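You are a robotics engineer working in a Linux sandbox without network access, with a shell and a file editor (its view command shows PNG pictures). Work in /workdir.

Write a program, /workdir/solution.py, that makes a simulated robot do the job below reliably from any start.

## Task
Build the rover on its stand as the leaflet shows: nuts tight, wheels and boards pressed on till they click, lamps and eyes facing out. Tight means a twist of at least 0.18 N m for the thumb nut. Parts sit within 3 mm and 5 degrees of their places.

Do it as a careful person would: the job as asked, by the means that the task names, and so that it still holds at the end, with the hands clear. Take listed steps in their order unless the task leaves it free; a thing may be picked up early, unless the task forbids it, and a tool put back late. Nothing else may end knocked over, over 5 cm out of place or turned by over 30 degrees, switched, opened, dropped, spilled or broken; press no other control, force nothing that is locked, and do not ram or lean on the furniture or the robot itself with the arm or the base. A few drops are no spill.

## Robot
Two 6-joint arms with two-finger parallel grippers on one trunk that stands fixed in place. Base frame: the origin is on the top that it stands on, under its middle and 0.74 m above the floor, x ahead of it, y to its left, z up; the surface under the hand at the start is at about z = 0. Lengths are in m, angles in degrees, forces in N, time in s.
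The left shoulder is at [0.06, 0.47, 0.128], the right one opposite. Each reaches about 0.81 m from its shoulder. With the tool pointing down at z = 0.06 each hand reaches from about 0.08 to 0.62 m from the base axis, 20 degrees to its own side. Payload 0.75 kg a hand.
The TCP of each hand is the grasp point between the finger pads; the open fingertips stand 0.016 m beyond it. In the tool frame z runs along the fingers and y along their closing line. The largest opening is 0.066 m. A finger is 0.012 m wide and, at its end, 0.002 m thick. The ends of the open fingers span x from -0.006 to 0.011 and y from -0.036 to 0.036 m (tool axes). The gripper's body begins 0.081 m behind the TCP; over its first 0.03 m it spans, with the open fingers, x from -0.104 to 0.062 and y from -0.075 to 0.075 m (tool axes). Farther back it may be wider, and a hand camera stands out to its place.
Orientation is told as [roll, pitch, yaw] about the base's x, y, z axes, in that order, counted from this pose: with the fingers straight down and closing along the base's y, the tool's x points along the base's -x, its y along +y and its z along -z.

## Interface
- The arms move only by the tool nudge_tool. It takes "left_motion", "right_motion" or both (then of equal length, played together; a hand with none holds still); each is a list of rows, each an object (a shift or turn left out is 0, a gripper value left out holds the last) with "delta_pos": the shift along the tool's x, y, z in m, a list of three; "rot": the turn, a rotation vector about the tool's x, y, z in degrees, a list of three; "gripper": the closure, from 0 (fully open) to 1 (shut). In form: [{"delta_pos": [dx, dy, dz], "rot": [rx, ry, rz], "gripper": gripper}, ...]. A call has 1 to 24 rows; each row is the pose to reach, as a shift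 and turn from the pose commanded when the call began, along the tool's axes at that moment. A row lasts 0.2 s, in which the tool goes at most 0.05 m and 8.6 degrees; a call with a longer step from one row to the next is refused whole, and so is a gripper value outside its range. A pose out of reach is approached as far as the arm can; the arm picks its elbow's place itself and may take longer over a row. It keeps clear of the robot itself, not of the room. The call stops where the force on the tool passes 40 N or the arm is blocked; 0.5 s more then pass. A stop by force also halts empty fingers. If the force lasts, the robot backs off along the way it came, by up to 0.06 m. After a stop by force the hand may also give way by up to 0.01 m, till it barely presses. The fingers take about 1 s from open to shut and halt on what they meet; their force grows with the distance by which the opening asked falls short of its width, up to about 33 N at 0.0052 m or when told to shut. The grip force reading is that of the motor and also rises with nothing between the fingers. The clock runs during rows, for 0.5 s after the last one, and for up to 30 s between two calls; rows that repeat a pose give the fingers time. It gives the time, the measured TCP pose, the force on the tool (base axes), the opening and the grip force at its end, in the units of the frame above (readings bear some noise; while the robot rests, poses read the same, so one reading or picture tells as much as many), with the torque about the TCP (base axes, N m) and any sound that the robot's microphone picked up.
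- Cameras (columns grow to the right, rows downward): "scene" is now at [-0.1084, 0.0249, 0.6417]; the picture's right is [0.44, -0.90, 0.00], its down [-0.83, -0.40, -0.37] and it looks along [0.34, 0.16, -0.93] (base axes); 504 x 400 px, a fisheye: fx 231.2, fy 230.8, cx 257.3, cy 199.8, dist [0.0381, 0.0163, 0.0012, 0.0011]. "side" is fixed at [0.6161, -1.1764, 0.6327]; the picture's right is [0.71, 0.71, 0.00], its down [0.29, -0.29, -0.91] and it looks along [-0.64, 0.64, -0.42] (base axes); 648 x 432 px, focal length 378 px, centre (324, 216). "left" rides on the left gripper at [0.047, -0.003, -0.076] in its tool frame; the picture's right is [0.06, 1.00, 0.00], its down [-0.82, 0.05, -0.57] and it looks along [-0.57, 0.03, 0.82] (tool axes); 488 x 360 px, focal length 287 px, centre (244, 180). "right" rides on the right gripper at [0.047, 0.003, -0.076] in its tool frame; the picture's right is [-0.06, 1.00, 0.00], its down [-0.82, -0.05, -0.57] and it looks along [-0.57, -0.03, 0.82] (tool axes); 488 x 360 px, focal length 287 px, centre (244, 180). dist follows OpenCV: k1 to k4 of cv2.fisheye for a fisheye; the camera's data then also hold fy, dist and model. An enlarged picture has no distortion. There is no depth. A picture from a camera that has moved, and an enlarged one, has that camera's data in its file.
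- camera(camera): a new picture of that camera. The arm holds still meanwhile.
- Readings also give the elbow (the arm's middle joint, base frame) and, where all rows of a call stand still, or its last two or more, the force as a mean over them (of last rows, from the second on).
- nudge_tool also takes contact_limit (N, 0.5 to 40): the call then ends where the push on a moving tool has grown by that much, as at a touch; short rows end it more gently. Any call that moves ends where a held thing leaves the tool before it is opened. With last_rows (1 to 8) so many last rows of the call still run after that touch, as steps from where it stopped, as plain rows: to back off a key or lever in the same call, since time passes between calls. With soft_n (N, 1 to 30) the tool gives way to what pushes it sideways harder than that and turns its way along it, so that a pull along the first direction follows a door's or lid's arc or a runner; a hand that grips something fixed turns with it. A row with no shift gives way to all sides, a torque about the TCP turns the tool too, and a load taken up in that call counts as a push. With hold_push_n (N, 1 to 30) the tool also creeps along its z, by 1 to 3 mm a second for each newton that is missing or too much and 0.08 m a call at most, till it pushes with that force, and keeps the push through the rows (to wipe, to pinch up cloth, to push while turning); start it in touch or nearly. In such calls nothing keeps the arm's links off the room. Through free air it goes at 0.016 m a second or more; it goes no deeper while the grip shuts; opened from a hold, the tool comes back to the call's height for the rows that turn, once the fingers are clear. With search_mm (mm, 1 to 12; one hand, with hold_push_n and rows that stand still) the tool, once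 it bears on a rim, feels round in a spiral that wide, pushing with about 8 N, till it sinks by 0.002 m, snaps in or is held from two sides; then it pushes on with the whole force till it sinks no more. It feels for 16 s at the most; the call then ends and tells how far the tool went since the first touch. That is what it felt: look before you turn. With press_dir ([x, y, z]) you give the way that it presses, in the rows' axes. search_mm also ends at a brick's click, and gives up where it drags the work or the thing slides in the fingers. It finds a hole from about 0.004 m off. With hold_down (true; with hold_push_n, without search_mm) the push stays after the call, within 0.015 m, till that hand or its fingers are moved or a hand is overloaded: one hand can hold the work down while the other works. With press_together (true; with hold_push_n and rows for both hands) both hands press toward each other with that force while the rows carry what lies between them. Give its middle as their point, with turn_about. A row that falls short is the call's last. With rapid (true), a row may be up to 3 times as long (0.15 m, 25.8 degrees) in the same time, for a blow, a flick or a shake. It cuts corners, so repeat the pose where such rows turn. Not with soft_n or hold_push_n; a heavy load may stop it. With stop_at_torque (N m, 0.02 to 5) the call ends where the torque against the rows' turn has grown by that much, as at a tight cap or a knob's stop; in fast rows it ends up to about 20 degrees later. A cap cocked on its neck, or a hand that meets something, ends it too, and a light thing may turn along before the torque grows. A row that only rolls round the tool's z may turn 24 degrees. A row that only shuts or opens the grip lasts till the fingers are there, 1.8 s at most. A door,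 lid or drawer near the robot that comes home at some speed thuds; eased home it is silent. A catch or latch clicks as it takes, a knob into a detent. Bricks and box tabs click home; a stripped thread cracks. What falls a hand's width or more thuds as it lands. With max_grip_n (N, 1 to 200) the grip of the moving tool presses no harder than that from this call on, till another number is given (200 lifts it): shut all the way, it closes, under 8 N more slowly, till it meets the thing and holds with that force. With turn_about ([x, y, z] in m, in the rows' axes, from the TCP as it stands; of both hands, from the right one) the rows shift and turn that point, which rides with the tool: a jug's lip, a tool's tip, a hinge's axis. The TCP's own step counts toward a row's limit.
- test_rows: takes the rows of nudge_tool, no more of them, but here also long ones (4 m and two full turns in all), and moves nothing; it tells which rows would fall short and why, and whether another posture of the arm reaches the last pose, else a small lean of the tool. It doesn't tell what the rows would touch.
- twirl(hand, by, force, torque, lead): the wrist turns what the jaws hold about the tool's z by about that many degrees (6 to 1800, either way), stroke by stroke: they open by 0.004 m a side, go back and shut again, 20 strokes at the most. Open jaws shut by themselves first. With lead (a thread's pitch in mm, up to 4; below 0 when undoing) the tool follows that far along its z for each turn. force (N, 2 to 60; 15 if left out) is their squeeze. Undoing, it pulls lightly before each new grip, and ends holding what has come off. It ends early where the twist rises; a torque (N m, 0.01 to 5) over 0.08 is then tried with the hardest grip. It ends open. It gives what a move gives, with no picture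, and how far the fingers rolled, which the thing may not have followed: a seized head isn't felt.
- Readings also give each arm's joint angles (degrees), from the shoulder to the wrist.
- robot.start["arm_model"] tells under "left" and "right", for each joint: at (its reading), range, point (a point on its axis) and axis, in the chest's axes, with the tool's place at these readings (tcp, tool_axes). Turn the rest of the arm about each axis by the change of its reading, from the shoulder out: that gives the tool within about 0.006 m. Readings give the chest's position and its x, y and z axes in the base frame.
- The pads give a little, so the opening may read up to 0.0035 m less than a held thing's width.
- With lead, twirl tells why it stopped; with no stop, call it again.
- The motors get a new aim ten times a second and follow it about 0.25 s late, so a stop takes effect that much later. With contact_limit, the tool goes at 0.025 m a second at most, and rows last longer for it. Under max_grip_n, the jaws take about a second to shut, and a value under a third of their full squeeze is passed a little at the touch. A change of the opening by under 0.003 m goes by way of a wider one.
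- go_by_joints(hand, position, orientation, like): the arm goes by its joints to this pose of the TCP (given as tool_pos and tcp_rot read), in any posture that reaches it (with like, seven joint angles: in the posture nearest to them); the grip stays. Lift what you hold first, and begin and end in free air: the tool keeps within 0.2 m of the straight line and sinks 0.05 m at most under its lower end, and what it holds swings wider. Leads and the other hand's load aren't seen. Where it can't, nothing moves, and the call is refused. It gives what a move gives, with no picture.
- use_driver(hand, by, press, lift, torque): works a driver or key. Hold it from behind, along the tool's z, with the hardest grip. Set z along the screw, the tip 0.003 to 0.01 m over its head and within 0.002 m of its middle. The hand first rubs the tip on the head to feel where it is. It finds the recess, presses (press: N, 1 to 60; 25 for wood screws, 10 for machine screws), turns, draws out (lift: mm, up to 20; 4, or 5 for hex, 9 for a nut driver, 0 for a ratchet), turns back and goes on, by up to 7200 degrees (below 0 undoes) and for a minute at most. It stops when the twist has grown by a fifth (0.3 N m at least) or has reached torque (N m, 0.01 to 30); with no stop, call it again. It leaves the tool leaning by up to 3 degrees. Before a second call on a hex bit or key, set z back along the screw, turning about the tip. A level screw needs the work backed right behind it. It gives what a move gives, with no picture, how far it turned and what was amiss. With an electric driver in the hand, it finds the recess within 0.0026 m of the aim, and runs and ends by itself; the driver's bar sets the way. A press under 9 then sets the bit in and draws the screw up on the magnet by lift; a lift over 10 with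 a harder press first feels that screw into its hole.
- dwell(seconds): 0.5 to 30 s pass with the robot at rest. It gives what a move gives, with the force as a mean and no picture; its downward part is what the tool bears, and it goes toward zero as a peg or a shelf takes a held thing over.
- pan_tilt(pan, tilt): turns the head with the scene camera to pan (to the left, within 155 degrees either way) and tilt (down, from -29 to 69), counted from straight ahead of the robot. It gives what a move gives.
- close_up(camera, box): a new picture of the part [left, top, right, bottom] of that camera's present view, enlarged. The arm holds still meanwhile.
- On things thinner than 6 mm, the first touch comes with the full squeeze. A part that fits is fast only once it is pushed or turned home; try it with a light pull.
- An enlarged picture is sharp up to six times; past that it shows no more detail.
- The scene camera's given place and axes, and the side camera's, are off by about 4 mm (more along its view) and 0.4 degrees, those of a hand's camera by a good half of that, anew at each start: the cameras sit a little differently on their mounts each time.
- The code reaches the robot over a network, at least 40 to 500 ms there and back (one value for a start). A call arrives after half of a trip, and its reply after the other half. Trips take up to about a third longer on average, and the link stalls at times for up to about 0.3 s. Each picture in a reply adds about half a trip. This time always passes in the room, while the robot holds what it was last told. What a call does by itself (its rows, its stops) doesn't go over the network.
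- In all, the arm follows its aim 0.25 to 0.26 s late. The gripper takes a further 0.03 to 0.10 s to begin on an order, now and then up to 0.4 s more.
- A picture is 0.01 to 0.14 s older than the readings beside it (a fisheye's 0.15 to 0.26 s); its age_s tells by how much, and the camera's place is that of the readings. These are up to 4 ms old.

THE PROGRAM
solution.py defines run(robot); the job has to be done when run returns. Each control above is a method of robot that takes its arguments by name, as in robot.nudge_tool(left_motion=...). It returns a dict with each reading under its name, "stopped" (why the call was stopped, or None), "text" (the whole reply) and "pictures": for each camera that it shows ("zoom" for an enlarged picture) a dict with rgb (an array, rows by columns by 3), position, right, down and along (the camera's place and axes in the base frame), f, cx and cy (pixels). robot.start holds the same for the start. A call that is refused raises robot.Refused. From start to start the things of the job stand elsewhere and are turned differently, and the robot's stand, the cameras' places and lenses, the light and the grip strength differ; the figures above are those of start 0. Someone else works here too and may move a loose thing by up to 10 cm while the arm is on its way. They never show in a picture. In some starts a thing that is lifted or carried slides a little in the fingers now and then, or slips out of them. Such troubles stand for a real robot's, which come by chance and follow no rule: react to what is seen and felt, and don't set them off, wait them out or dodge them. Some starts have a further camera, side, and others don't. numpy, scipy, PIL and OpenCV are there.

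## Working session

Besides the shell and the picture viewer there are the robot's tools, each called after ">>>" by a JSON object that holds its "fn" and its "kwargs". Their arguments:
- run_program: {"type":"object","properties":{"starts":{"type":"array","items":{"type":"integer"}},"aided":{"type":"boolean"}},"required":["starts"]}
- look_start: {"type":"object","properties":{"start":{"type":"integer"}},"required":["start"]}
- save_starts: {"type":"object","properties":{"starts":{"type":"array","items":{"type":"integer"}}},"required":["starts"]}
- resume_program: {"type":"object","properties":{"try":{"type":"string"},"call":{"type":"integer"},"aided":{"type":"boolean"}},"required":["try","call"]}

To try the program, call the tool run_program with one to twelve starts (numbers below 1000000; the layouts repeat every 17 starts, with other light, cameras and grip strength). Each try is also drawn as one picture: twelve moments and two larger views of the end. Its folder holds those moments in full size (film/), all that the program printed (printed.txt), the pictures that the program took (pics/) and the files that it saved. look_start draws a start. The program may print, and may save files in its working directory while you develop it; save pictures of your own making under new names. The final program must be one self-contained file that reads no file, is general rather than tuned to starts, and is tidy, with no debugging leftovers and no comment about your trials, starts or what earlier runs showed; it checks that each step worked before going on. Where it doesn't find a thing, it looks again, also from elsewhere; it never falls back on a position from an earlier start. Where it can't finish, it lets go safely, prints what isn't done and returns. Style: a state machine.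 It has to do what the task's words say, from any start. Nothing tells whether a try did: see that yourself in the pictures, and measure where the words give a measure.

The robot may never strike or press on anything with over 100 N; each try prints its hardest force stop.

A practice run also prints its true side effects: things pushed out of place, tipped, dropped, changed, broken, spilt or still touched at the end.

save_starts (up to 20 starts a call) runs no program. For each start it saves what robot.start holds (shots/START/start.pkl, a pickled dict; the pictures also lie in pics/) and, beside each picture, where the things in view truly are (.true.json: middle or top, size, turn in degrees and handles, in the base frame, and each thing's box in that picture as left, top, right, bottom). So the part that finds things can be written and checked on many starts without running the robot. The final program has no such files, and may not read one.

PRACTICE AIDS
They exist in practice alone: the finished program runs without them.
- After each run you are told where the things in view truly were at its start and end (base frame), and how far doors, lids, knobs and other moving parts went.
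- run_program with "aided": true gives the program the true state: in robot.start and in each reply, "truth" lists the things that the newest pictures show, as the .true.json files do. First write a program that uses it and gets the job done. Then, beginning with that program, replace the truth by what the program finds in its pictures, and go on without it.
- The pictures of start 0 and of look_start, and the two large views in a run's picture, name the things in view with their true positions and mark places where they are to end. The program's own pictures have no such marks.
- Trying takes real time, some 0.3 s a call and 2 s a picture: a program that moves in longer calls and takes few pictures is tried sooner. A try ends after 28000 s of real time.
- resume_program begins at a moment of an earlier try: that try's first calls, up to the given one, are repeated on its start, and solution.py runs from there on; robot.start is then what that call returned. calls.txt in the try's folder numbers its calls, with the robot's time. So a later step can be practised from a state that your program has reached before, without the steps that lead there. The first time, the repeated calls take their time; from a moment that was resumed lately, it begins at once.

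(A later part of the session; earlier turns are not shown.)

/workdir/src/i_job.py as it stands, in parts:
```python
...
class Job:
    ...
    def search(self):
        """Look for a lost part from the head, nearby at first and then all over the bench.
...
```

```bash
cd /workdir; cat src/e_arm.py; cat tools/resume123.py; cat dev/harness.py
```

```text
# ---------------------------------------------------------------- the arms
# A hand's frame lies between the fingertips: y along the closing line, z up the fingers,
# x away from the hand's camera.

TCP_TO_HAND = shift(2.9, 0, 16) @ turn(y=180)


def tcp_pose(reply, side):
    axes = Rotation.from_euler('xyz', reply[side + '_tcp_rot'], degrees=True).as_matrix()
    return rigid(axes, np.multiply(reply[side + '_tool_pos'], 1e3)) @ turn(y=180)


def camera_pose(picture):
    return rigid(np.transpose([picture['right'], picture['down'], picture['along']]),
                 np.multiply(picture['position'], 1e3))


class Chain:
    """The kinematics of an arm's six joints."""

    JOINTS = [0, 1, 3, 4, 5, 6]
    LINK_KG = np.array([0, 0.8, 0.32, 0.41, 0.12, 0.65])

    def __init__(self, model, chest):
        self.at, self.limits = (np.array(model[key])[self.JOINTS] for key in ('at', 'range'))
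        self.points = (np.array(model['point'])[self.JOINTS] + chest) * 1e3
        self.axes = unit(np.array(model['axis'])[self.JOINTS])
        self.hand = rigid(np.transpose(model['tool_axes']), np.add(model['tcp'], chest) * 1e3) @ TCP_TO_HAND
        self.sense = np.sign(dot(self.axes[5], self.hand[:3, 2]))  # which way the last joint turns the hand

    def links(self, joints):
        """The hand's pose, and a point on each joint's axis with that axis."""
        pose, points, axes = np.eye(4), [], []
        for point, axis, angle in zip(self.points, self.axes, joints - self.at):
            points.append(carry(pose, point))
            axes.append(pose[:3, :3] @ axis)
            pose = pose @ pivot(point, axis * angle)
        return pose @ self.hand, np.array(points), np.array(axes)

    def forward(self, joints):
        return self.links(joints)[0]

    def jacobian(self, joints):
        """The hand's pose, and its motion along and about its own axes for a degree of each joint."""
        pose, points, axes = self.links(joints)
        rotation = pose[:3, :3]
        return pose, np.hstack([np.radians(np.cross(axes, pose[:3, 3] - points)) @ rotation, axes @ rotation]).T

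    def inverse(self, goal, joints):
        for _ in range(25):
            pose, jacobian = self.jacobian(joints)
            miss = untwist(inv(pose) @ goal)
            if np.abs(miss).max() < 2e-3:
                break
            change = np.linalg.solve(jacobian.T @ jacobian + 1e-4 * np.eye(6), jacobian.T @ miss)
            joints = joints + change / max(1, np.abs(change).max() / 25)
        return joints

    def loads(self, joints):
        """The torque of the arm's weight about each joint, in N m."""
        _, points, axes = self.links(joints)
        middles = (points + np.vstack([points[1:], points[-1:]])) / 2
        levers = np.array([self.LINK_KG[j:] @ (middles[j:] - points[j]) for j in range(6)])
        return dot(np.cross(levers, [0, 0, -9.81e-3]), axes)


class Calibration:
    """A Kalman filter for where a hand truly is: it learns each joint's offset and sag, the
    shoulder's place, and a rest that holds only near the present posture."""

    OFFSET, SAG, SHOULDER, REST = slice(0, 6), slice(6, 12), slice(12, 15), slice(15, 21)
    REST_DOUBT = np.array([1, 1, 1, 0.2, 0.2, 0.25])
    PLAY = np.array([0.15, 0.15, 0.15, 0.05, 0.05, 0.05])

    def __init__(self, kinematics, joints):
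        self.chain, self.joints, self.state = kinematics, joints, np.zeros(21)
        self.state[self.SAG] = 0, 0.03, 0.2, 0, 0, 0
        self.covariance = np.diag(np.r_[[2.5] * 6, 0.01, 0.1, 0.3, 1, 1, 0.01, 6, 6, 3, self.REST_DOUBT] ** 2)

    def bend(self, joints):
        return self.state[self.OFFSET] + self.state[self.SAG] * self.chain.loads(joints)

    def pose(self, joints):
        return (shift(*self.state[self.SHOULDER]) @ self.chain.forward(joints + self.bend(joints))
                @ twist(self.state[self.REST]))

    def inverse(self, pose, joints):
        goal = shift(*-self.state[self.SHOULDER]) @ pose @ inv(twist(self.state[self.REST]))
        bent = self.chain.inverse(goal, joints + self.bend(joints))
        return bent - self.bend(bent - self.bend(bent))

    def slopes(self, joints):
        pose, jacobian = self.chain.jacobian(joints + self.bend(joints))
        return np.hstack([jacobian, jacobian * self.chain.loads(joints),
                          np.vstack([pose[:3, :3].T, np.zeros((3, 3))]), np.eye(6)])

    def covariance_at(self, joints):
        """The covariance, grown by the way gone since the last look."""
        way = norm((joints - self.joints) * [1, 1, 1, 0.5, 0.5, 0.3])
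        return self.covariance + np.diag(np.r_[np.zeros(15), self.REST_DOUBT ** 2 * (1 - np.exp(-way / 20))])

    def doubt(self, joints):
        slopes = self.slopes(joints)
        return np.sqrt(np.diag(slopes @ self.covariance_at(joints) @ slopes.T))

    def unsettle(self, point, place, angle):
        """Allow for the site being off by about `place`, and turned about `point` by about `angle`."""
        ways = np.zeros((3, 21))
        ways[:2, self.SHOULDER] = place * np.eye(2, 3)
        ways[2, 0] = angle
        ways[2, self.SHOULDER] = np.radians(angle) * np.cross(self.chain.axes[0], self.chain.points[0] - point)
        self.covariance = self.covariance + ways.T @ ways

    def learn(self, joints, seen, covariance):
        before, self.covariance, self.joints = self.state, self.covariance_at(joints), joints
        for _ in range(3):
            slopes = self.slopes(self.joints)
            miss = untwist(inv(self.pose(self.joints)) @ seen) + slopes @ (self.state - before)
            gain = self.covariance @ slopes.T @ np.linalg.inv(
                slopes @ self.covariance @ slopes.T + covariance + np.diag(self.PLAY ** 2))
            self.state = before + gain @ miss
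        self.covariance = (np.eye(21) - gain @ slopes) @ self.covariance


class Trouble(Exception):
    """Something did not work out."""


class Stopped(Trouble):
    """A move ended early."""


class Link:
    """Calls the robot and keeps the sounds that it tells of."""

    def __init__(self, robot):
        self.robot, self.start, self.sounds = robot, robot.start, []

    def call(self, control, **arguments):
        try:
            reply = getattr(self.robot, control)(**arguments)
        except self.robot.Refused as refusal:
            raise Trouble(f'{control} was refused: {refusal}') from refusal
        self.sounds += re.findall(r'\w+', ' '.join(re.findall(r'heard: (.*)', reply['text'])))
        return reply


class Arm:
    """Moves a hand to true poses, leading each joint by what weight and friction hold back."""

    OPEN = 66.0
    LEAST_ELBOW_BEND = 27.0
    WALL_Y = 548.0  # the left elbow must stay short of the wall
    MAST_BERTH = 160.0  # how far a swinging hand keeps from the head's mast

    def __init__(self, link, side):
        self.link, self.side, start = link, side, link.start
        self.chain = Chain(start['arm_model'][side], start['chest position'])
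        self.joints = np.array(start[side + '_joint angles'])[Chain.JOINTS]
        self.calibration, self.sites, self.site = Calibration(self.chain, self.joints), {}, None
        self.hand = Body(side + ' hand', shape=GRIPPER_BODY)
        mount = inv(tcp_pose(start, side) @ TCP_TO_HAND) @ camera_pose(start['pictures'][side])
        self.camera = Body(side, self.hand, mount)
        self.pads = Body('pads', self.hand)  # what a held part rides on
        self.fingers = [Body('finger', self.hand, shape=finger_shape(s)) for s in (1, -1)]
        self.home = shift(340, np.sign(self.chain.points[0, 1]) * 380, 190)  # out of the head's view
        self.aim, self.trim, self.known = self.joints, np.zeros(6), set()
        self.note(start)

    def note(self, reply):
        """Take in the readings of a reply."""
        self.reply = reply
        rounded = np.array(reply[self.side + '_joint angles'])[Chain.JOINTS]
        pose, jacobian = self.chain.jacobian(rounded)
        weights = 1 / np.array([0.12, 0.12, 0.12, 0.04, 0.04, 0.04])
        miss, jacobian = untwist(inv(pose) @ tcp_pose(reply, self.side) @ TCP_TO_HAND) * weights, jacobian.T * weights
        self.joints = rounded + np.linalg.solve(jacobian @ jacobian.T + np.eye(6) / 0.04 ** 2, jacobian @ miss)
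        self.hand.pose = self.calibration.pose(self.joints)
        self.set_opening(reply[self.side + '_gripper_width'] * 1e3)

    def work_at(self, site):
        """From now on, reckon the hand's pose against this tray or stand."""
        if site not in self.sites:
            self.sites[site] = copy.copy(self.calibration)
            self.sites[site].unsettle(site.pose[:3, 3], 3, 1)
        self.site, self.calibration = site, self.sites[site]
        self.note(self.reply)

    def set_opening(self, opening):
        self.opening = opening
        for finger, s in zip(self.fingers, (1, -1)):
            finger.local = shift(y=s * opening / 2)

    def reset_aim(self):
        """Give the motors a known aim at the present pose, unless that is too near the robot's body."""
        self.aim = self.joints + self.drag(self.joints)[0]
        tcp = self.chain.forward(self.aim) @ inv(TCP_TO_HAND) @ turn(y=180)
        with suppress(Trouble):
            self.note(self.link.call(
                'go_by_joints', hand=self.side, position=(tcp[:3, 3] / 1e3).tolist(),
                orientation=Rotation.from_matrix(tcp[:3, :3]).as_euler('xyz', degrees=True).tolist(),
                like=list(self.reply[self.side + '_joint angles'])))

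    # Postures

    def span(self, pose):
        """How far a pose is from the shoulder, as seen from above."""
        return norm((pose[:3, 3] - self.chain.points[0])[:2])

    def distance(self, pose):
        """The span, and a little more while the arm is parked."""
        return self.span(pose) + 100 * self.is_parked()

    def is_parked(self):
        return norm((self.hand.pose - self.home)[:3, 3]) < 60

    def posture(self, pose):
        """The joint readings, elbow up, that put the hand at a pose."""
        out = pose[:3, 3] - self.chain.points[0]
        seed = np.array([np.degrees(np.arctan2(out[1], out[0])) * self.chain.axes[0, 2], 0, 100, 0, 80, 0])
        seed[5] = heading(inv(self.chain.forward(seed)) @ pose) * self.chain.sense
        joints = self.calibration.inverse(pose, seed)
        return np.r_[joints[:5], wrap(joints[5])]

    def strain(self, joints, pose):
        """1 where a pose stretches the arm or bends its wrist too far, -1 where its elbow nears the wall."""
        if (joints[2] < self.LEAST_ELBOW_BEND or joints[4] > self.chain.limits[4, 1] - 3
                or norm((self.calibration.pose(joints) - pose)[:3, 3]) > 1):
            return 1
        return -int(self.chain.links(joints + self.calibration.bend(joints))[1][2, 1] > self.WALL_Y)

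    def reaches(self, pose, spare=4.0):
        joints, (least, most) = self.posture(pose), self.chain.limits.T
        return not self.strain(joints, pose) and bool(np.all((joints > least + spare) & (joints < most - spare)))

    def may_pass(self, poses):
        """Whether the robot would let the hand be aimed through these poses."""
        text = self.link.call('test_rows', **{self.side + '_motion': self.rows(poses)})['text']
        return 'fall short' not in text or ('another posture' in text and "robot's body" not in text)

    def clears_body(self, pose):
        """Whether the robot would let the hand go to a pose, with a little to spare."""
        joints, parked = self.posture(pose), self.posture(self.home)
        turning = [self.chain.forward(np.r_[parked[:5], angle]) for angle in np.linspace(self.aim[5], joints[5], 4)]
        offsets = (0, 0, 60), *product((-3.5, 3.5), (-3.5, 3.5), [-2])
        return self.may_pass(turning + [shift(*offset) @ self.chain.forward(joints) for offset in offsets])

    def leaned(self, pose):
        """The pose, leaned about the fingertips as far as it takes to ease the arm."""
        across = np.cross([0, 0, 1], unit((self.chain.points[0] - pose[:3, 3]) * [1, 1, 0]))
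        for _ in range(20):
            strain = self.strain(self.posture(pose), pose)
            if not strain:
                break
            pose = pivot(pose[:3, 3], across * 3 * strain) @ pose
        return pose

    def line(self, joints, goal):
        """Postures along the straight line from a posture to a pose."""
        first = self.calibration.pose(joints)
        way, postures = untwist(inv(first) @ goal), [joints]
        for share in np.linspace(0, 1, 2 + int(np.abs(way).max() / 6))[1:]:
            postures.append(self.calibration.inverse(first @ twist(way * share), postures[-1]))
        return postures

    def swing(self, joints, goal):
        """Postures along a level arc from a posture to a pose; a long one goes wide round the mast."""
        first, last, postures = self.calibration.pose(joints), self.posture(goal), []
        berth = self.MAST_BERTH * (norm(untwist(inv(first) @ goal) * [1, 1, 0, 1, 1, 2]) > 60)
        for between, height in zip(np.linspace(joints, last, 9), np.linspace(first[2, 3], goal[2, 3], 9)):
            pose = self.calibration.pose(between)
            outward = unit(pose[:2, 3]) * max(0, berth - norm(pose[:2, 3]))
            postures.append(self.calibration.inverse(self.leaned(shift(*outward, height - pose[2, 3]) @ pose), between))
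        return postures + [last]

    def paced(self, postures, step):
        """One posture for each row: at most `step` mm apart, and closer at both ends."""
        poses = [self.chain.forward(joints) for joints in postures]
        ways = np.array([untwist(inv(a) @ b) for a, b in zip(poses, poses[1:])])
        gone = np.r_[0, np.cumsum(np.maximum(np.linalg.norm(ways[:, :3], axis=1),
                                             np.linalg.norm(ways[:, 3:], axis=1) * max(1, step / 7.2)))]
        for count in range(1, 400):
            ramp = np.minimum(np.arange(count), 8)
            steps = np.minimum(step, np.minimum(4 * 2.5 ** ramp, 1.5 * 2.5 ** ramp[::-1]))
            if steps.sum() >= gone[-1]:
                break
        marks = np.cumsum(steps) / steps.sum() * gone[-1]
        return list(np.transpose([np.interp(marks, gone, column) for column in np.transpose(postures)]))

    # Aims

    def drag(self, joints):
        """The middle and the half width of the range in which each motor's aim leaves its joint at rest."""
        loads = self.chain.loads(joints)
        return (self.trim - 0.11 * loads - [0, 0.24, 0, 0, 0, 0],
                0.07 * np.abs(loads) + [0.1, 0.28, 0.1, 0.12, 0.15, 0.1])

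    def rows(self, poses):
        """Poses as rows from the present aim. Their turns go on past half a turn."""
        back, rows, rot = TCP_TO_HAND @ inv(self.chain.forward(self.aim)), [], np.zeros(3)
        for pose in poses:
            move, short_way = np.split(untwist(back @ pose @ inv(TCP_TO_HAND)), 2)
            long_way = short_way - 360 * unit(short_way)
            rot = long_way if norm(long_way - rot) < norm(short_way - rot) else short_way
            rows.append({'delta_pos': (move / 1e3).tolist(), 'rot': rot.tolist()})
        return rows

    def send(self, aims, opening=None, **options):
        """Give the motors these aims, one for each row."""
        queue, before, pace = [], self.aim, 3 if options.get('rapid') else 1
        for aim in aims:
            way = untwist(inv(self.chain.forward(before)) @ self.chain.forward(aim))
            queue += list(np.linspace(before, aim, 2 + int(max(norm(way[:3]) / 44, norm(way[3:]) / 8.2) / pace))[1:])
            before = aim
        for first in range(0, len(queue), 24):
            batch = queue[first:first + 24]
            rows = self.rows([self.chain.forward(aim) for aim in batch])
            if opening is not None:
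                rows[0]['gripper'] = float(np.clip(1 - opening / self.OPEN, 0, 1))
            self.note(self.link.call('nudge_tool', **{self.side + '_motion': rows}, **options))
            self.aim = batch[-1]
            if self.reply['stopped'] or re.search('commanded pose|out of reach', self.reply['text']):
                self.aim = self.joints
                raise Stopped(self.reply['stopped'] or 'out of reach')

    def follow(self, postures, opening=None, **options):
        """Go through postures, one for each row."""
        aims, before = [], self.joints
        lead = self.aim - self.joints - self.drag(self.joints)[0]
        for joints in postures:
            middle, friction = self.drag(joints)
            lead = np.clip(np.clip(lead, -friction, friction) + 8 * (joints - before), -friction, friction)
            before = joints
            aims.append(joints + middle + lead)
        self.send(aims, opening, **options)

    # Moves

    def move(self, goal, step=20.0, opening=None, free=True, **options):
        """Go straight to a pose. What a move through free air misses trims the next."""
        postures = self.paced(self.line(self.joints, goal), step)
        self.follow(postures, opening, **options)
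        if free:
            self.trim = np.clip(0.9 * self.trim + 0.35 * (postures[-1] - self.joints), -0.5, 0.5)

    def travel(self, goal, height, opening=None):
        """Rise to a height, swing over, and come down to a pose."""
        here = self.hand.pose
        postures = self.line(self.joints, self.leaned(shift(z=max(0, height - here[2, 3])) @ here))
        postures += self.swing(postures[-1], self.leaned(shift(z=max(0, height - goal[2, 3])) @ goal))
        postures += self.line(postures[-1], self.leaned(goal))
        self.trim = self.trim / 2
        self.follow(self.paced(postures, 36), opening)

    def wiggle(self, goal, way, radius):
        """Circle round a pose, across a way, and end in its middle."""
        first = unit(np.cross(way, [0.3, 0.5, 0.8]))
        postures = [self.joints]
        for row in range(1, 23):
            out = radius * np.sin(np.pi * row / 22) * (np.cos(row) * first + np.sin(row) * np.cross(way, first))
            postures.append(self.calibration.inverse(shift(*out) @ goal, postures[-1]))
        self.follow(postures[1:])

    def settle(self, goal, across, along, way=(0, 0, 1), tries=6):
        """Move to a pose again and again till the hand is near enough, across and along a way.
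        Gives its least miss across the way."""
        asides = []
        for _ in range(tries):
            miss = goal[:3, 3] - self.hand.pose[:3, 3]
            turned = norm(untwist(inv(goal) @ self.hand.pose)[3:])
            asides.append(norm(np.cross(miss, way)))
            if asides[-1] < across and abs(dot(miss, way)) < along and turned < 0.8:
                break
            self.move(goal, 2)
        return min(asides)

    def relax(self):
        """Take off any push."""
        self.send(np.linspace(self.aim, self.joints + self.drag(self.joints)[0], 3)[1:])

    def grip(self, opening, **options):
        self.send([self.aim] * 2, opening, **options)

    # The wrist. Its angles count anticlockwise as seen from above.

    def wrist(self, joints):
        return self.chain.sense * joints[5]

    def rolled(self, wrist):
        """The present aim with the wrist at an angle."""
        return np.r_[self.aim[:5], self.chain.sense * wrist]

    def roll(self, wrist, opening, **options):
        """Set the opening, then turn the wrist alone to an angle."""
        aims = np.linspace(self.aim, self.rolled(wrist), 2 + int(abs(wrist - self.wrist(self.aim)) / 23))
        self.send(aims, opening, rapid=True, **options)

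    def farthest_roll(self, most):
        """The angle to which the wrist can go, by up to `most`, before the hand nears the head's mast."""
        wrist, nearer = self.wrist(self.aim), shift(*-6 * unit(self.hand.pose[:2, 3]))
        for by in most * np.array([1, 0.8, 0.6, 0.4]):
            angles = wrist + np.linspace(0, by, 21)[1:]
            if self.may_pass([nearer @ self.chain.forward(self.rolled(angle)) for angle in angles]):
                return wrist + by
        return wrist + 0.2 * most

    def twist(self):
        """The torque that the wrist bears beyond its friction, from its motor and from its lag, in N m."""
        return (self.reply[self.side + '_wrist_torque'][2] + 0.125 * self.wrist(self.joints - self.aim)) / 2 - 0.06
import sys,pickle
sys.path.insert(0,'/workdir/dev')
import harness
class P:
    def __init__(s,r): s.r=r;s.start=pickle.load(open('/workdir/shots/123/start.pkl','rb'))
    def __getattr__(s,n): return getattr(s.r,n)
def run(robot):
    def prep(J):
        for a in J.arms: a.note(robot.start)
        J.state=J.survey();J.bench.first_place=harness.shift(149.5,-36.9)@harness.turn(z=31.2)
    harness.go(P(robot),prep=prep,stop=lambda J:harness.G.clock>2700 or J.setbacks>5 or J.todo[0].part!='chassis')
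# development wrapper: logs states, moves and fits; saves overlays and checkpoints for resume_program
import lib,traceback
from lib import *
G=type('G',(),dict(n=0,clock=0.,robot=None,job=None,k=0,f=None,truth=None,quiet=False))
def say(*a):
    if G.f is None: G.f=open('log.txt','a')
    print(f'{G.n:4d} {G.clock:6.0f}',*[' '.join(str(x).split()) for x in a],file=G.f,flush=True)
SKIP=('left_','right_','clock','chest','head pan','left joints','right joints','truth')
def wrapper(): return W
class Wrap:
    def __reduce__(s): return (wrapper,())
    def __getattr__(s,n):
        if n.startswith('__'): raise AttributeError(n)
        if n in('start','Refused'): return getattr(G.robot,n)
        def f(**k):
            G.n+=1
            try: r=getattr(G.robot,n)(**k)
            except G.robot.Refused as e: say('!! refused',n,e);raise
            G.clock=r.get('clock',G.clock)
            if r.get('truth'): G.truth=r['truth']
            if n not in('camera','close_up','test_rows') or 'heard' in r['text']:
                t=[l for l in r['text'].split('\n') if l and not l.startswith(SKIP) and l!='every row is in reach']
                if t: say('  >>',n,' | '.join(t)[:600])
            return r
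        return f
W=Wrap()
def hook(cls,name,after):
    old=getattr(cls,name)
    def new(self,*a,**k):
        if G.job is None: return old(self,*a,**k)
        pre=after(self,None,a,k,True);r=old(self,*a,**k);after(self,(r,pre),a,k,False);return r
    setattr(cls,name,new)
def h_locate(B,r,a,k,before):
    views,bodies,mover=a[:3]
    if before: return mover.local
    fit,first=r;J=G.job;G.k+=1;extra=''
    if G.quiet: return
    if J.todo and J.plan and bodies==[J.part]:
        P=J.part;e=untwist(inv(J.seat())@P.pose);extra=f'| seat {e.round(1)}' if norm(e[:3])<100 else ''
        if P.rides_on(J.arm.hand): extra+=f' hold {untwist(inv(J.arm.hand.pose)@P.pose@J.plan.hold).round(1)}'
    say(f'  fit#{G.k}',mover.name,untwist(inv(first)@mover.local).round(1),'m %.2f/%d'%fit.match(),extra)
    for i,v in enumerate(views):
        if not hasattr(v,'im'): v.im=gam(v.rgb);v.file=f'ov/{G.n-len(views)+1+i:04d}_{J.todo[0].part.replace(" ","-") if J.todo else "end"}_{J.state}.jpg'
    for e in fit.edges:
        for p,b in zip(e.view.project(e.world())[0],e.misses(2.)[1]):
            cv2.circle(e.view.im,tuple((p*16).astype(int).tolist()),11,((0,255,0) if len(bodies)>1 else (0,220,255)) if b>.35 else (255,0,255),-1,cv2.LINE_AA,4)
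    for v in views: cv2.imwrite(v.file,v.im[:,:,::-1] if v.camera.rides_on(B.head) else v.im[::-1,::-1,::-1],[1,92])
def h_move(A,r,a,k,before):
    if not before: say('  move',A.side[0],'to',a[0][:3,3].round(),'miss',untwist(inv(a[0])@A.hand.pose).round(1),'F',np.round(A.reply[A.side+'_ft_force']))
def h_wiggle(A,r,a,k,before):
    if before: return A.hand.pose
    say('  wiggle',a[2],'went',untwist(inv(r[1])@A.hand.pose).round(1),'F',np.round(A.reply[A.side+'_ft_force']))
def h_grip(A,r,a,k,before):
    if before: return A.hand.pose
    say('  grip',a[0],'->',round(A.opening,1),A.reply[A.side+'_finger_force'],'went',untwist(inv(r[1])@A.hand.pose).round(1))
def h_cand(B,r,a,k,before):
    G.quiet=before
    if before: return time.time()
    part,views=a[:2];keep=part.pose
    say('  candidates %.0fs'%(time.time()-r[1]),*[f'{s:.2f} {carry(p,part.shape.middle).round()} {untwist(p)[3:].round()};' for s,p in r[0][:4]])
    pickle.dump((G.job,a),open(f'raw/cand{G.n:04d}.pk','wb'))
    im=gam(views[0].rgb)
    for (s,p),c in zip(r[0],((0,255,0),(0,220,255),(255,0,255))):
        part.pose=p;e=Edges(views[0],[part],[part],3)
        for q in e.pixels: cv2.circle(im,tuple((q*16).astype(int).tolist()),8,c,-1,cv2.LINE_AA,4)
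    part.pose=keep;cv2.imwrite(f'ov/{G.n:04d}_cand.jpg',im[:,:,::-1])
hook(Bench,'candidates',h_cand)
_roll=Arm.roll
def roll(a,w,opening,**k):
    try: _roll(a,w,opening,**k)
    finally:
        J=G.job;say('  roll','%.1f'%a.joints[5],'lag',(a.aim-a.joints)[5].round(2),'axis',(carry(a.hand.pose,[2.9,0,0])-J.seat()[:3,3]).round(1),'T',a.reply[a.side+'_wrist_torque'][2],round(a.twist(),2),round(a.opening,1))
Arm.roll=roll
def _ti(s,*a):
    Exception.__init__(s,*a);say('!! trouble',type(s).__name__,*a)
Trouble.__init__=_ti
def h_refind(B,r,a,k,before):
    if not before: say("  refind",a[0].name,a[0].pose[:3,3].round(1),round(heading(a[0].pose),1))
hook(Bench,'refind',h_refind)
hook(Bench,'locate',h_locate);hook(Arm,'move',h_move);hook(Arm,'travel',h_move);hook(Arm,'wiggle',h_wiggle);hook(Arm,'grip',h_grip)
def setstate(J,s):
    J.__dict__['state']=s
    if G.job is not J: return
    say('==',s,J.todo[0].part if J.todo else '',f'{J.arm.side[0]} yaw {heading(J.part.pose@J.plan.hold):.0f}>{heading(J.seat()@J.plan.hold):.0f} tilt {lean(J.plan.hold):.0f} w {J.plan.width} {J.plan.step.finish if J.is_final() else J.seat()[:3,3].round()}' if s=='approach' else '')
    pickle.dump(J,open(f'ck/{G.n:04d}.pkl','wb'))
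    if G.stop and G.stop(J): raise SystemError('stop')
Job.state=property(lambda J:J.__dict__['state'],setstate)
_views=Bench.views
def views(B,arm,*a,**k):
    V=_views(B,arm,*a,**k)
    pickle.dump((arm.side,[(cv2.imencode('.png',v.rgb)[1],v.f,v.centre,v.camera.local) for v in V],{b.name:(b.parent and b.parent.name,b.local) for b in B.things+[arm.pads]},arm.hand.pose,arm.opening,arm.calibration.doubt(arm.joints),G.job.state,G.job.todo and G.job.todo[0].part,G.truth,arm.site and arm.site.name,arm.joints,arm.calibration.state),open(f'raw/{G.n:04d}.pkl','wb'))
    return V
Bench.views=views
SH={}
for nm,(sh,ps) in PACKING.items(): SH[nm]=sh;SH.update({k:v[0] for k,v in ps.items()})
def getshape(k): return SH.get(k)
Shape.__reduce__=lambda s:(getshape,(next((k for k,v in SH.items() if v is s),None),))
def go(robot,resume=None,prep=None,stop=None):
    G.robot=robot;G.stop=stop;t0=time.time()
    for d in('ov','ck','raw'): os.makedirs(d,exist_ok=True)
    if resume:
        J=pickle.load(open(resume,'rb'));G.n=int(resume[-8:-4]);F=Bench(W,J.arms);J.bench.stand.shape=F.stand.shape;J.bench.table.shape=F.table.shape;J.bench.mast=F.mast
        fin=J.plan and J.todo and J.is_final();J.todo=[t if t.finish=='squeeze' else s for t in J.todo for s in LEAFLET if s.part==t.part]
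        if fin: J.plan.step=J.todo[0]
        for a in J.arms:
            a.hand.shape=GRIPPER_BODY
            for f,s in zip(a.fingers,(1,-1)): f.shape=finger_shape(s)
    else: J=Job(W)
    G.job=J
    try:
        if prep: prep(J)
        J.run()
    except Exception as e:
        say('!!',repr(e));G.f.write(traceback.format_exc())
        try:
            W.dwell(seconds=2);r=W.camera(camera='scene');pickle.dump((r,W.camera(camera=J.arm.side)),open('end.pkl','wb'))
        except Exception: pass
        print('FAILED',J.state,J.todo and J.todo[0].part,repr(e))
    print(f'real {time.time()-t0:.0f} left {len(J.todo)}')
```

```bash
cd /workdir; ls runs | tr '\n' ' '; echo; grep -l "heard:.*pop" runs/*/log.txt
```

```text
002_start0 003_start0 004_start10 004_start5 005_start1 005_start2 006_start1 006_start2 007_start5 008_start0 008_start1 008_start10 008_start11 008_start2 008_start3 008_start4 008_start5 008_start6 008_start7 008_start8 008_start9 009_start0 009_start1 009_start2 010_start1 010_start2 010_start6 011_start0 011_start1 011_start2 011_start5 012_start0 012_start1 012_start2 012_start5 013_start0 014_start1 015_start1 016_start1 017_start3 017_start4 017_start5 017_start6 017_start7 017_start8 018_start12 018_start13 018_start14 018_start15 018_start6 018_start7 018_start8 019_start6 020_start6 021_start1 021_start10 021_start16 021_start2 021_start3 021_start4 021_start5 021_start9 022_start1 022_start16 022_start2 022_start3 022_start4 022_start5 023_start1 023_start10 023_start11 023_start12 023_start16 023_start4 023_start5 023_start7 023_start8 023_start9 024_start1 024_start10 024_start13 024_start14 024_start15 024_start17 024_start19 024_start20 024_start4 024_start6 025_start6 026_start13 027_start13 028_start6 029_start2 029_start21 029_start23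 029_start25 029_start26 029_start28 029_start29 029_start3 029_start32 029_start33 029_start5 029_start7 030_start3 031_start3 032_start40 032_start41 032_start42 032_start43 032_start44 032_start45 032_start46 032_start47 032_start48 032_start49 033_start100 033_start101 033_start102 033_start103 033_start104 033_start105 033_start106 033_start107 033_start108 033_start109 033_start110 033_start111 034_start112 034_start113 034_start114 034_start115 034_start116 034_start117 034_start118 034_start119 034_start120 034_start121 034_start122 034_start123 035_start10 035_start123 035_start6 037_start123 038_start123 039_start123 040_start124 040_start125 040_start126 040_start127 040_start128 040_start129 040_start130 040_start131 040_start132 040_start133 040_start134 040_start135 044_start131 045_start134 045_start136 045_start137 045_start138 045_start139 045_start140 045_start141 045_start142 045_start143 045_start144 045_start145 045_start146 046_start147 046_start148 046_start149 046_start150 046_start151 046_start152 046_start153 046_start154 046_start155 046_start156 046_start157 046_start158 mock_start1 mock_start10 mock_start2 mock_start3 mock_start6 
runs/013_start0/log.txt
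runs/017_start6/log.txt
runs/017_start8/log.txt
runs/020_start6/log.txt
runs/022_start1/log.txt
runs/023_start10/log.txt
runs/023_start12/log.txt
runs/023_start16/log.txt
runs/023_start4/log.txt
runs/023_start5/log.txt
runs/023_start8/log.txt
runs/023_start9/log.txt
runs/039_start123/log.txt
runs/mock_start1/log.txt
runs/mock_start3/log.txt
```

```bash
cd /workdir; cat > tools/pops.py <<'E'
import sys,re,glob
# pops.py GLOB PARTS : the pushes of the board steps
for f in sorted(glob.glob(f'/workdir/runs/{sys.argv[1]}/log.txt')):
    on=False;out=[];print('#',f.split('/')[-2])
    for l in open(f):
        m=re.search(r'== (\w+) (.*)',l)
        if m:
            on=m[1] in('insert','press','squeeze','release') and re.search(sys.argv[2],m[2])
            if on: out.append(f'[{m[1]} {m[2].strip()[:5]}]')
            elif out: print(' ',' '.join(out));out=[]
            continue
        h=re.search(r'heard: ([a-z, ]*)',l)
        if h and (on or 'pop' in h[1]): out.append('**'+h[1].strip().upper()+'**')
        if not on: continue
        m=re.search(r'move . to .* miss \[(.*?)\] F \[(.*?)\]',l)
        if m:
            a=[float(x) for x in m[1].split()];F=[float(x) for x in m[2].split()]
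            out.append('m(%.1f,%.1f,%.1f F%d)'%(*a[:3],F[2]))
        m=re.search(r'wiggle (\S+) went \[(.*?)\] F \[(.*?)\]',l)
        if m: out.append('w%s'%m[1])
        m=re.search(r'\| seat \[(.*?)\]',l)
        if m:
            s='<%s>'%','.join(m[1].split())
            if out[-1][0]=='<': out[-1]=s
            else: out.append(s)
E
python3 tools/pops.py '023_start*' 'comp|green|purple|blue' | cut -c1-520 | head -75
```

```text
# 023_start1
# 023_start10
  [insert compu] m(0.0,0.0,-1.2 F3) <-0.1,0.1,10.,-0.2,0.2,0.4> **SNAP** m(-0.6,0.3,0.9 F5) <-1.1,0.2,1.6,-0.2,0.1,0.3> [press compu] [release compu] m(1.1,-0.1,-1.2 F-5)
  [insert green] m(-1.0,0.3,-2.1 F3) <-1.3,0.5,7.3,-0.4,0.,0.2> m(-1.5,0.8,-0.9 F0) m(0.0,0.1,-0.7 F-1) **SNAP, POP** m(-0.4,0.6,1.5 F8) <-0.6,0.4,0.8,0.2,0.,-0.> [press green] m(-0.3,0.6,4.6 F9) <-0.3,0.5,0.6,0.3,-0.4,-0.> w1.2 m(-0.1,0.9,4.5 F9) <-0.1,0.8,0.6,0.4,-0.3,-0.1> [release green] m(1.0,-1.3,-0.1 F-4)
  [squeeze compu] **SNAP** m(0.0,0.4,4.9 F14) [release compu] m(0.2,0.7,-0.2 F-5)
  [insert purpl] m(-0.3,0.8,-1.2 F3) <-0.4,0.6,8.5,-0.5,0.,-0.1> m(-0.8,0.2,-0.8 F-1) m(-0.2,-0.1,-1.6 F0) **SNAP, POP** m(-0.2,-0.1,0.8 F8) <0.1,-0.,0.7,0.2,-0.5,0.2> [press purpl] **POP** m(0.0,-0.0,4.5 F7) <0.2,0.2,0.6,0.3,-0.3,0.3> **SNAP** w1.2 **POP** m(-0.1,0.3,4.6 F13) <0.1,0.1,0.7,0.3,-0.3,0.3> [release purpl] m(0.5,-0.5,0.4 F-4)
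  [squeeze compu] m(-0.2,-0.1,4.9 F16) **SNAP** w1.2 m(-0.2,-0.0,5.1 F16) [release compu] m(-0.4,0.5,-1.3 F-5)
  [insert blue ] m(-0.9,0.6,-0.9 F3) <-1.,0.6,9.7,-0.3,0.5,-0.2> m(0.7,-0.4,-0.5 F0) m(-0.2,0.1,-0.1 F-2) m(-0.3,2.1,5.4 F14) **POP** <-0.5,2.3,6.,0.8,-0.,0.1> w1.8 **SNAP** m(0.0,0.6,1.0 F7) <-0.3,0.4,1.5,0.3,0.3,0.1> [press blue ] m(-0.1,0.5,4.7 F11) <-0.2,0.4,1.4,0.5,-0.,0.1> w1.2 m(-0.0,0.4,4.6 F13) <-0.2,0.3,1.5,0.6,-0.2,-0.> [release blue ] m(-0.3,-0.2,-1.1 F-5)
  [squeeze compu] [release compu] m(-0.6,-0.3,0.5 F-2)
  **POP**
# 023_start11
  [insert compu] m(-0.4,-0.2,-0.0 F2) <-0.6,-0.4,11.2,-0.5,0.4,0.3> m(-0.4,-0.1,-1.4 F2) m(-0.5,0.4,1.6 F6) <-0.8,0.4,2.8,-0.2,0.4,0.1> [press compu] **SNAP** m(-0.7,0.3,5.3 F16) <-1.1,0.2,2.,-0.1,0.2,0.1> [release compu] m(0.1,0.1,-0.9 F-5)
  [insert green] m(-0.2,-0.6,-0.6 F4) <-0.1,-0.6,8.3,-0.,-0.2,-0.2> m(-0.5,-0.7,-0.5 F4) m(-0.7,-0.3,-0.9 F-1) m(-0.3,-0.1,-1.1 F-1) **SNAP** m(-0.3,0.5,1.9 F6) <-0.4,0.3,0.9,0.1,-0.1,0.3> [press green] [release green] m(0.6,-0.2,-0.8 F-6)
  [insert purpl] m(-0.1,-0.8,-1.6 F3) <-0.2,-0.6,8.7,-0.1,-0.1,-0.2> **SNAP** m(0.2,0.4,1.8 F4) <-0.2,0.3,1.3,-0.1,0.2,-0.1> [press purpl] [release purpl] m(-0.0,-0.0,-1.4 F-5)
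  [insert blue ] m(0.4,0.3,-0.1 F4) <0.1,0.3,10.3,0.1,0.1,-0.2> m(0.4,0.2,-0.1 F4) **SNAP** m(-0.1,-0.1,1.3 F5) <-0.4,-0.,1.8,-0.2,-0.,0.2> [press blue ] [release blue ] m(-0.9,-0.9,-2.3 F-5)
# 023_start12
  [insert compu] m(1.1,0.3,0.7 F4) <1.,0.5,11.9,-0.1,0.3,0.2> m(0.8,0.1,-0.0 F4) m(-0.7,-0.4,-1.2 F1) m(-1.2,-0.6,-1.3 F-3) m(-0.3,-0.8,-1.0 F-2) m(0.0,0.4,-0.2 F-2) m(0.4,0.7,1.0 F5) <-0.2,0.5,3.,-0.2,0.6,-0.> [press compu] **SNAP** m(-0.0,0.9,4.9 F16) <-0.5,0.7,1.9,-0.,0.7,0.1> [release compu] m(1.4,-0.1,-1.1 F-6)
  [insert green] m(-0.3,0.4,-0.6 F6) <0.,0.4,8.1,-0.1,-0.1,-0.> m(0.0,0.6,0.6 F3) **SNAP, POP** m(0.1,0.5,1.3 F7) <0.1,0.4,0.8,0.4,-0.1,0.2> [press green] m(0.1,0.4,4.6 F15) <0.1,0.7,1.,0.7,-0.1,0.> w1.2 m(0.3,1.0,4.9 F14) <0.3,1.,1.,0.7,-0.,0.1> [release green] m(-0.2,-1.6,-2.0 F-6)
  [squeeze compu] [release compu] m(0.2,-1.2,-1.9 F-5)
  [insert purpl] m(-0.6,0.3,-0.4 F4) <-1.,0.4,10.5,0.,0.2,-0.1> m(0.6,0.1,-0.2 F4) **SNAP** m(0.2,0.5,1.2 F8) **POP** <-0.1,0.6,2.1,0.2,-0.1,-0.1> [press purpl] **POP** m(0.2,1.2,4.9 F17) <-0.1,1.,2.2,0.6,-0.3,0.3> w1.2 **POP** m(0.2,1.0,5.0 F14) **SNAP** <-0.1,0.8,2.2,0.4,-0.2,0.1> [release purpl] m(-0.2,-0.5,-2.2 F-6)
  [squeeze compu] m(0.3,0.6,5.0 F13) w1.2 m(0.3,0.4,4.9 F13) [release compu] m(0.6,-1.1,-1.5 F-6)
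  [squeeze green] m(0.9,-0.1,5.0 F17) w1.2 m(1.0,-0.0,5.1 F15) [release green] m(-0.0,-0.8,-2.2 F-4)
  [squeeze purpl] **POP** m(0.2,0.7,5.0 F16) <-0.3,0.2,1.5,0.,-0.3,0.1> w1.2 **POP** m(0.1,1.0,5.0 F12) **SNAP** <-0.3,0.8,1.7,0.4,-0.2,0.1> [release purpl] m(0.1,-0.6,-1.8 F-6)
  [squeeze compu] **SNAP** m(0.3,0.7,5.0 F15) w1.2 m(0.2,0.2,5.0 F14) [release compu] m(-0.1,-1.3,-1.5 F-7)
  [squeeze green] m(0.3,-0.0,5.1 F14) w1.2 m(0.1,0.5,5.3 F13) [release green] m(-0.1,-0.6,-1.5 F-5)
  [squeeze purpl] **POP, POP** m(0.3,0.5,4.6 F16) **SNAP** <0.1,0.5,1.1,0.5,-0.5,0.> w1.2 **POP** m(-0.1,0.7,4.9 F16) <-0.2,0.6,1.4,0.4,-0.3,-0.1> [release purpl] m(-0.5,-1.3,-2.0 F-6)
  [insert blue ] m(-0.3,-0.3,-0.3 F4) <-0.5,-0.4,10.5,0.3,-0.,-0.3> m(0.0,-0.0,1.1 F4) **SNAP, SNAP** m(-0.0,0.1,1.2 F6) <-0.5,0.1,2.2,0.1,-0.,-0.2> [press blue ] [release blue ] m(-0.2,-0.4,-3.0 F-6)
# 023_start16
  [insert compu] m(0.9,-0.0,-1.1 F3) <1.1,0.,10.1,-0.5,0.,0.> m(0.3,-0.9,-1.8 F0) m(0.0,0.5,-0.1 F-5) m(-0.3,0.3,1.4 F4) <-0.5,0.5,2.6,0.,0.4,-0.3> [press compu] **SNAP** m(-0.4,0.7,4.8 F15) <-0.7,0.7,1.5,0.1,0.3,-0.3> [release compu] m(-0.3,0.9,1.1 F-4)
  [insert green] m(0.5,0.2,-0.9 F3) <0.9,0.,8.1,-0.4,-0.4,-0.> m(-0.6,0.2,-0.6 F0) **SNAP, POP** m(-0.2,0.0,0.4 F6) <-0.3,0.5,0.3,0.3,-0.2,-0.2> [press green] m(-0.3,0.8,4.3 F10) <-0.3,0.9,0.6,0.8,-0.3,-0.4> w1.2 m(-0.4,0.9,4.6 F10) <-0.5,1.,0.8,0.8,-0.2,-0.3> [release green] m(0.1,-0.5,-0.4 F-5)
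  [squeeze compu] [release compu] m(-0.7,0.3,-1.0 F-5)
  [insert purpl] m(-0.4,-0.5,-0.9 F3) <-0.7,-0.6,9.4,0.,-0.1,-0.1> m(-0.7,0.2,-1.1 F3) m(-1.0,0.1,-1.6 F-1) m(0.7,-0.3,0.3 F-1) m(-0.3,0.1,0.7 F1) **SNAP** m(-0.3,-0.0,0.8 F6) <-0.3,0.1,1.4,0.5,-0.1,-0.> [press purpl] [release purpl] m(0.8,-0.2,-0.7 F-5)
  [insert blue ] m(-0.7,-0.6,-0.2 F4) <-1.,-0.7,9.8,-0.1,-0.2,-0.2> m(-0.7,-0.6,-0.8 F4) m(0.1,-0.1,-0.5 F-1) **SNAP** m(-0.2,0.1,0.9 F5) <-0.5,0.1,1.8,0.,0.5,-0.1> [press blue ] [release blue ] m(-0.0,-0.1,-1.4 F-6)
# 023_start4
  [insert compu] m(-0.1,0.8,-1.1 F3) <-0.4,1.,10.8,-0.5,0.6,0.1> m(-0.4,0.8,-1.3 F0) m(0.1,0.3,-0.4 F-1) m(-0.2,0.2,1.3 F4) <-0.7,0.3,2.8,0.,0.6,-0.3> [press compu] **SNAP** m(-0.2,0.2,5.1 F12) <-0.6,0.5,1.8,0.1,0.5,-0.2> [release compu] m(-0.5,-0.9,-0.9 F-6)
  [insert green] m(-1.2,-0.5,-1.3 F3) <-1.3,-0.6,7.6,-0.2,0.,-0.1> m(-0.9,-0.2,-1.0 F0) m(0.1,0.5,-0.9 F-2) **SNAP** m(0.1,0.7,1.6 F9) <-0.2,0.8,1.2,0.3,0.1,-0.> [press green] [release green] m(0.6,-1.3,-0.5 F-6)
  [insert purpl] m(0.4,0.4,-2.3 F4) <0.2,0.3,7.8,-0.3,0.4,0.1> **SNAP** m(0.1,0.5,1.3 F7) <-0.2,0.5,1.5,0.3,-0.,-0.2> [press purpl] [release purpl] m(0.8,-0.3,-3.4 F-5)
  [insert blue ] m(0.3,-0.7,-1.1 F3) <-0.,-0.9,9.2,-0.2,0.4,-0.1> m(-0.3,-0.2,-1.5 F3) **SNAP** m(-0.3,0.3,1.4 F5) <-0.5,0.2,1.9,0.1,-0.1,-0.> [press blue ] [release blue ] m(-0.2,0.4,-0.9 F-5)
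  **POP**
# 023_start5
  [insert compu] m(-1.1,0.3,-1.9 F4) <-1.3,0.5,9.6,-0.5,0.5,0.1> m(0.2,-0.3,-1.4 F0) **SNAP** m(-0.7,-0.4,-0.1 F4) <-1.,-0.4,1.5,-0.2,0.3,-0.> [press compu] [release compu] m(-0.0,0.1,-0.2 F-5)
  [insert green] m(-0.0,-0.0,-0.6 F3) <0.1,-0.2,8.7,-0.3,0.1,0.1> m(-0.0,-1.1,-1.4 F0) m(-0.1,-0.6,0.8 F-1) **SNAP** m(-0.5,0.0,1.6 F5) <-0.4,-0.2,0.8,-0.1,-0.3,-0.> [press green] [release green] m(0.2,0.7,-0.3 F-6)
  [insert purpl] m(-0.7,0.3,-0.3 F3) <-0.6,0.4,9.8,-0.3,0.1,-0.1> m(-0.6,-0.2,-2.1 F1) m(-0.2,0.4,-0.2 F-5) **SNAP** m(-0.1,0.0,1.0 F2) <-0.2,-0.1,1.4,0.4,-0.1,-0.> [press purpl] [release purpl] m(0.3,-1.1,-1.9 F-6)
  [insert blue ] m(-0.6,0.3,-1.0 F3) <-0.8,0.1,9.9,-0.3,0.1,0.2> m(-0.8,-1.0,-2.0 F2) m(-0.3,-0.1,0.2 F-5) **SNAP** m(-0.1,0.0,0.8 F4) <-0.3,0.,1.5,-0.,0.1,-0.> [press blue ] [release blue ] m(0.9,-0.1,-1.3 F-5)
  **POP**
# 023_start7
  [insert compu] m(-0.2,0.1,-0.6 F3) <-0.3,0.1,10.5,-0.5,0.2,0.1> m(-0.4,-0.2,-2.2 F0) m(0.2,-0.6,-0.3 F-5) m(-0.4,-0.5,0.9 F5) <-0.6,-0.3,2.4,-0.3,0.6,0.> [press compu] **SNAP** m(-0.5,-0.2,5.0 F16) <-0.7,-0.3,1.7,-0.,0.3,0.1> [release compu] m(0.2,-0.4,-0.5 F-5)
  [insert green] m(-0.2,0.3,-0.3 F2) <0.1,0.1,8.4,0.1,-0.2,-0.2> m(-0.2,0.1,-0.3 F3) **SNAP** m(-0.2,-0.2,0.6 F4) <-0.2,-0.2,0.3,0.2,0.1,-0.1> [press green] [release green] m(0.2,-0.9,-1.7 F-6)
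  [insert purpl] m(-1.3,-0.2,-0.1 F4) <-1.6,-0.5,10.4,0.2,-0.7,-0.1> m(-0.7,-0.4,0.1 F3) m(-0.4,-0.7,-0.8 F-2) m(-0.1,-0.1,-0.7 F-2) **SNAP** m(0.0,-0.0,0.8 F4) <-0.,-0.1,1.2,0.3,-0.8,0.2> [press purpl] [release purpl] m(0.4,-0.6,-1.1 F-5)
  [insert blue ] m(0.1,0.2,-0.7 F4) <0.9,0.2,9.3,0.,-3.9,0.> m(-1.0,-0.8,-0.6 F3) m(-0.4,0.2,-0.4 F-2) **SNAP** m(-0.1,0.1,0.2 F4) <-0.1,0.,0.9,0.3,-1.4,0.1> [press blue ] [release blue ] m(0.4,-1.0,-1.1 F-6)
# 023_start8
  [insert compu] m(0.7,-0.6,-2.9 F2) <0.8,-0.5,8.,-0.4,0.5,-0.1> m(0.8,-1.3,-1.4 F0) m(0.5,-0.5,1.2 F-4) m(-1.0,0.5,1.1 F6) <-1.4,0.4,2.5,-0.,0.6,-0.3> [press compu] **SNAP** m(-0.7,0.2,4.9 F14) <-1.2,0.1,1.5,-0.2,0.,-0.4> [release compu] m(-0.5,0.1,-1.2 F-6)
  [insert green] m(0.8,-0.7,0.3 F4) <0.7,-0.8,9.1,-0.5,-0.,-0.3> m(-1.1,-0.1,-4.1 F-1) m(-0.7,0.1,-1.7 F-5) **SNAP** m(-0.3,0.5,1.7 F5) <-0.9,0.2,1.,0.1,-0.1,-0.3> [press green] [release green] m(0.2,-0.6,-1.2 F-6)
  [insert purpl] m(-2.0,0.9,-1.5 F4) <-2.3,0.7,8.7,-0.,0.3,-0.2> m(-0.5,-0.0,-0.7 F2) **SNAP, POP, POP** m(-0.0,0.1,0.8 F8) **SNAP** <-0.1,0.1,1.2,0.2,0.1,0.1> [press purpl] **POP** m(0.1,0.7,4.9 F13) <0.1,0.4,1.2,0.4,-0.3,0.2> w1.2 m(0.1,1.1,5.0 F13) **POP** <0.1,0.7,1.3,0.5,-0.3,0.4> [release purpl] m(-0.2,-0.2,-1.9 F-6)
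  [squeeze compu] m(0.1,-0.0,5.1 F14) w1.2 m(-0.1,-0.1,5.3 F14) [release compu] m(-0.1,0.5,-1.3 F-5)
  [squeeze green] m(-0.2,-0.1,5.0 F15) **POP** w1.2 m(0.0,0.2,5.1 F15) [release green] m(0.5,0.4,-0.8 F-4)
  [squeeze purpl] **POP** m(-0.1,0.0,4.9 F11) <-0.4,-0.,1.2,0.4,-0.4,-0.4> **SNAP** w1.2 **POP** m(0.1,-0.1,5.0 F9) <-0.2,-0.3,1.2,0.4,-0.3,-0.2> [release purpl] m(0.1,0.2,-1.5 F-5)
  [squeeze compu] **SNAP** m(-0.4,0.1,5.8 F16) w1.2 m(-0.1,-0.3,5.5 F8) [release compu] m(0.7,0.3,-1.4 F-5)
  [squeeze green] m(-0.1,-0.4,5.1 F15) **POP** w1.2 m(-0.1,-0.6,5.3 F11) [release green] m(-0.6,0.7,-0.5 F-4)
  [squeeze purpl] **POP, SNAP** m(0.0,-0.6,5.0 F13) <-0.2,-0.5,1.3,-0.3,-0.5,-0.3> w1.2 m(0.1,-0.5,5.1 F8) <-0.2,-0.4,1.3,-0.4,-0.1,-0.3> [release purpl] m(-0.3,1.5,-2.3 F-6)
  [insert blue ] m(-0.8,-0.3,-0.1 F4) <-0.9,-0.1,10.6,-0.3,-0.1,-0.7> m(-0.2,-0.1,-2.4 F3) m(-1.2,-0.0,-0.7 F-4) m(-0.3,-0.1,-0.3 F-2) **SNAP** m(1.3,1.2,5.6 F13) <1.8,1.4,6.5,0.7,-0.5,-0.1> [press blue ] m(0.9,0.6,0.0 F-2) <0.8,0.6,7.5,0.4,-0.1,-0.2>
  [insert blue ] m(-0.6,0.3,0.0 F4) <-0.4,0.3,12.4,-0.1,0.4,0.3> m(-0.2,0.5,0.6 F4) m(-0.2,-0.2,0.3 F4) <-0.3,-0.2,3.,0.1,0.,-0.1>
  [release blue ] m(0.4,-0.8,-0.2 F-8)
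  [insert blue ] m(-2.0,0.5,-0.6 F4) <-2.,0.4,9.8,-0.,0.,0.1> m(-1.6,0.1,-1.0 F3) m(-1.5,0.3,-1.0 F0) m(-0.6,0.2,-0.4 F-3) m(0.0,0.3,1.9 F6) **SNAP** <-0.3,0.1,1.9,-0.1,0.3,-0.> [press blue ] [release blue ] m(2.0,-0.8,-1.8 F-5)
# 023_start9
  [insert compu] m(1.0,0.3,-1.4 F4) <0.6,0.4,10.,-0.2,0.7,0.3> m(-0.1,0.0,-0.3 F1) **SNAP** m(-1.0,0.2,0.7 F3) <-1.4,0.,1.7,-0.3,0.1,0.1> [press compu] [release compu] m(0.9,0.0,-0.9 F-6)
  [insert green] m(0.4,0.1,-0.9 F4) <-0.3,0.1,8.6,-0.1,-1.1,-0.4> **SNAP** m(-1.4,0.8,2.0 F11) <-1.,0.5,1.1,-0.1,-0.3,0.5> [press green] [release green] m(-0.3,-0.4,-1.2 F-6)
  [insert purpl] m(-0.7,0.7,-0.5 F4) <-0.9,0.6,9.9,0.1,-0.4,0.1> m(0.0,-0.1,0.6 F4) **SNAP, POP, POP** m(-0.2,-0.1,0.9 F11) **SNAP** <-0.2,-0.,1.1,-0.1,0.2,0.> [press purpl] **POP** m(-0.1,0.7,4.6 F15) **SNAP** <-0.1,0.6,1.2,0.4,0.,0.1> w1.2 m(-0.0,0.4,4.8 F11) <-0.2,0.5,1.7,0.6,-0.5,0.1> [release purpl] m(-0.1,-0.4,-0.8 F-4)
  [squeeze compu] **SNAP** m(0.3,-0.0,4.9 F8) [release compu] m(0.6,-0.8,-1.9 F-5)
  [insert blue ] m(-0.6,-0.5,-3.2 F4) <-0.,-0.7,6.3,-0.1,-2.6,0.3> m(-0.4,0.5,-1.1 F-3) **SNAP** m(-0.3,-0.3,1.2 F11) <-0.8,-0.,2.,0.2,0.,-0.> [press blue ] [release blue ] m(0.5,-0.1,-1.3 F-5)
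```

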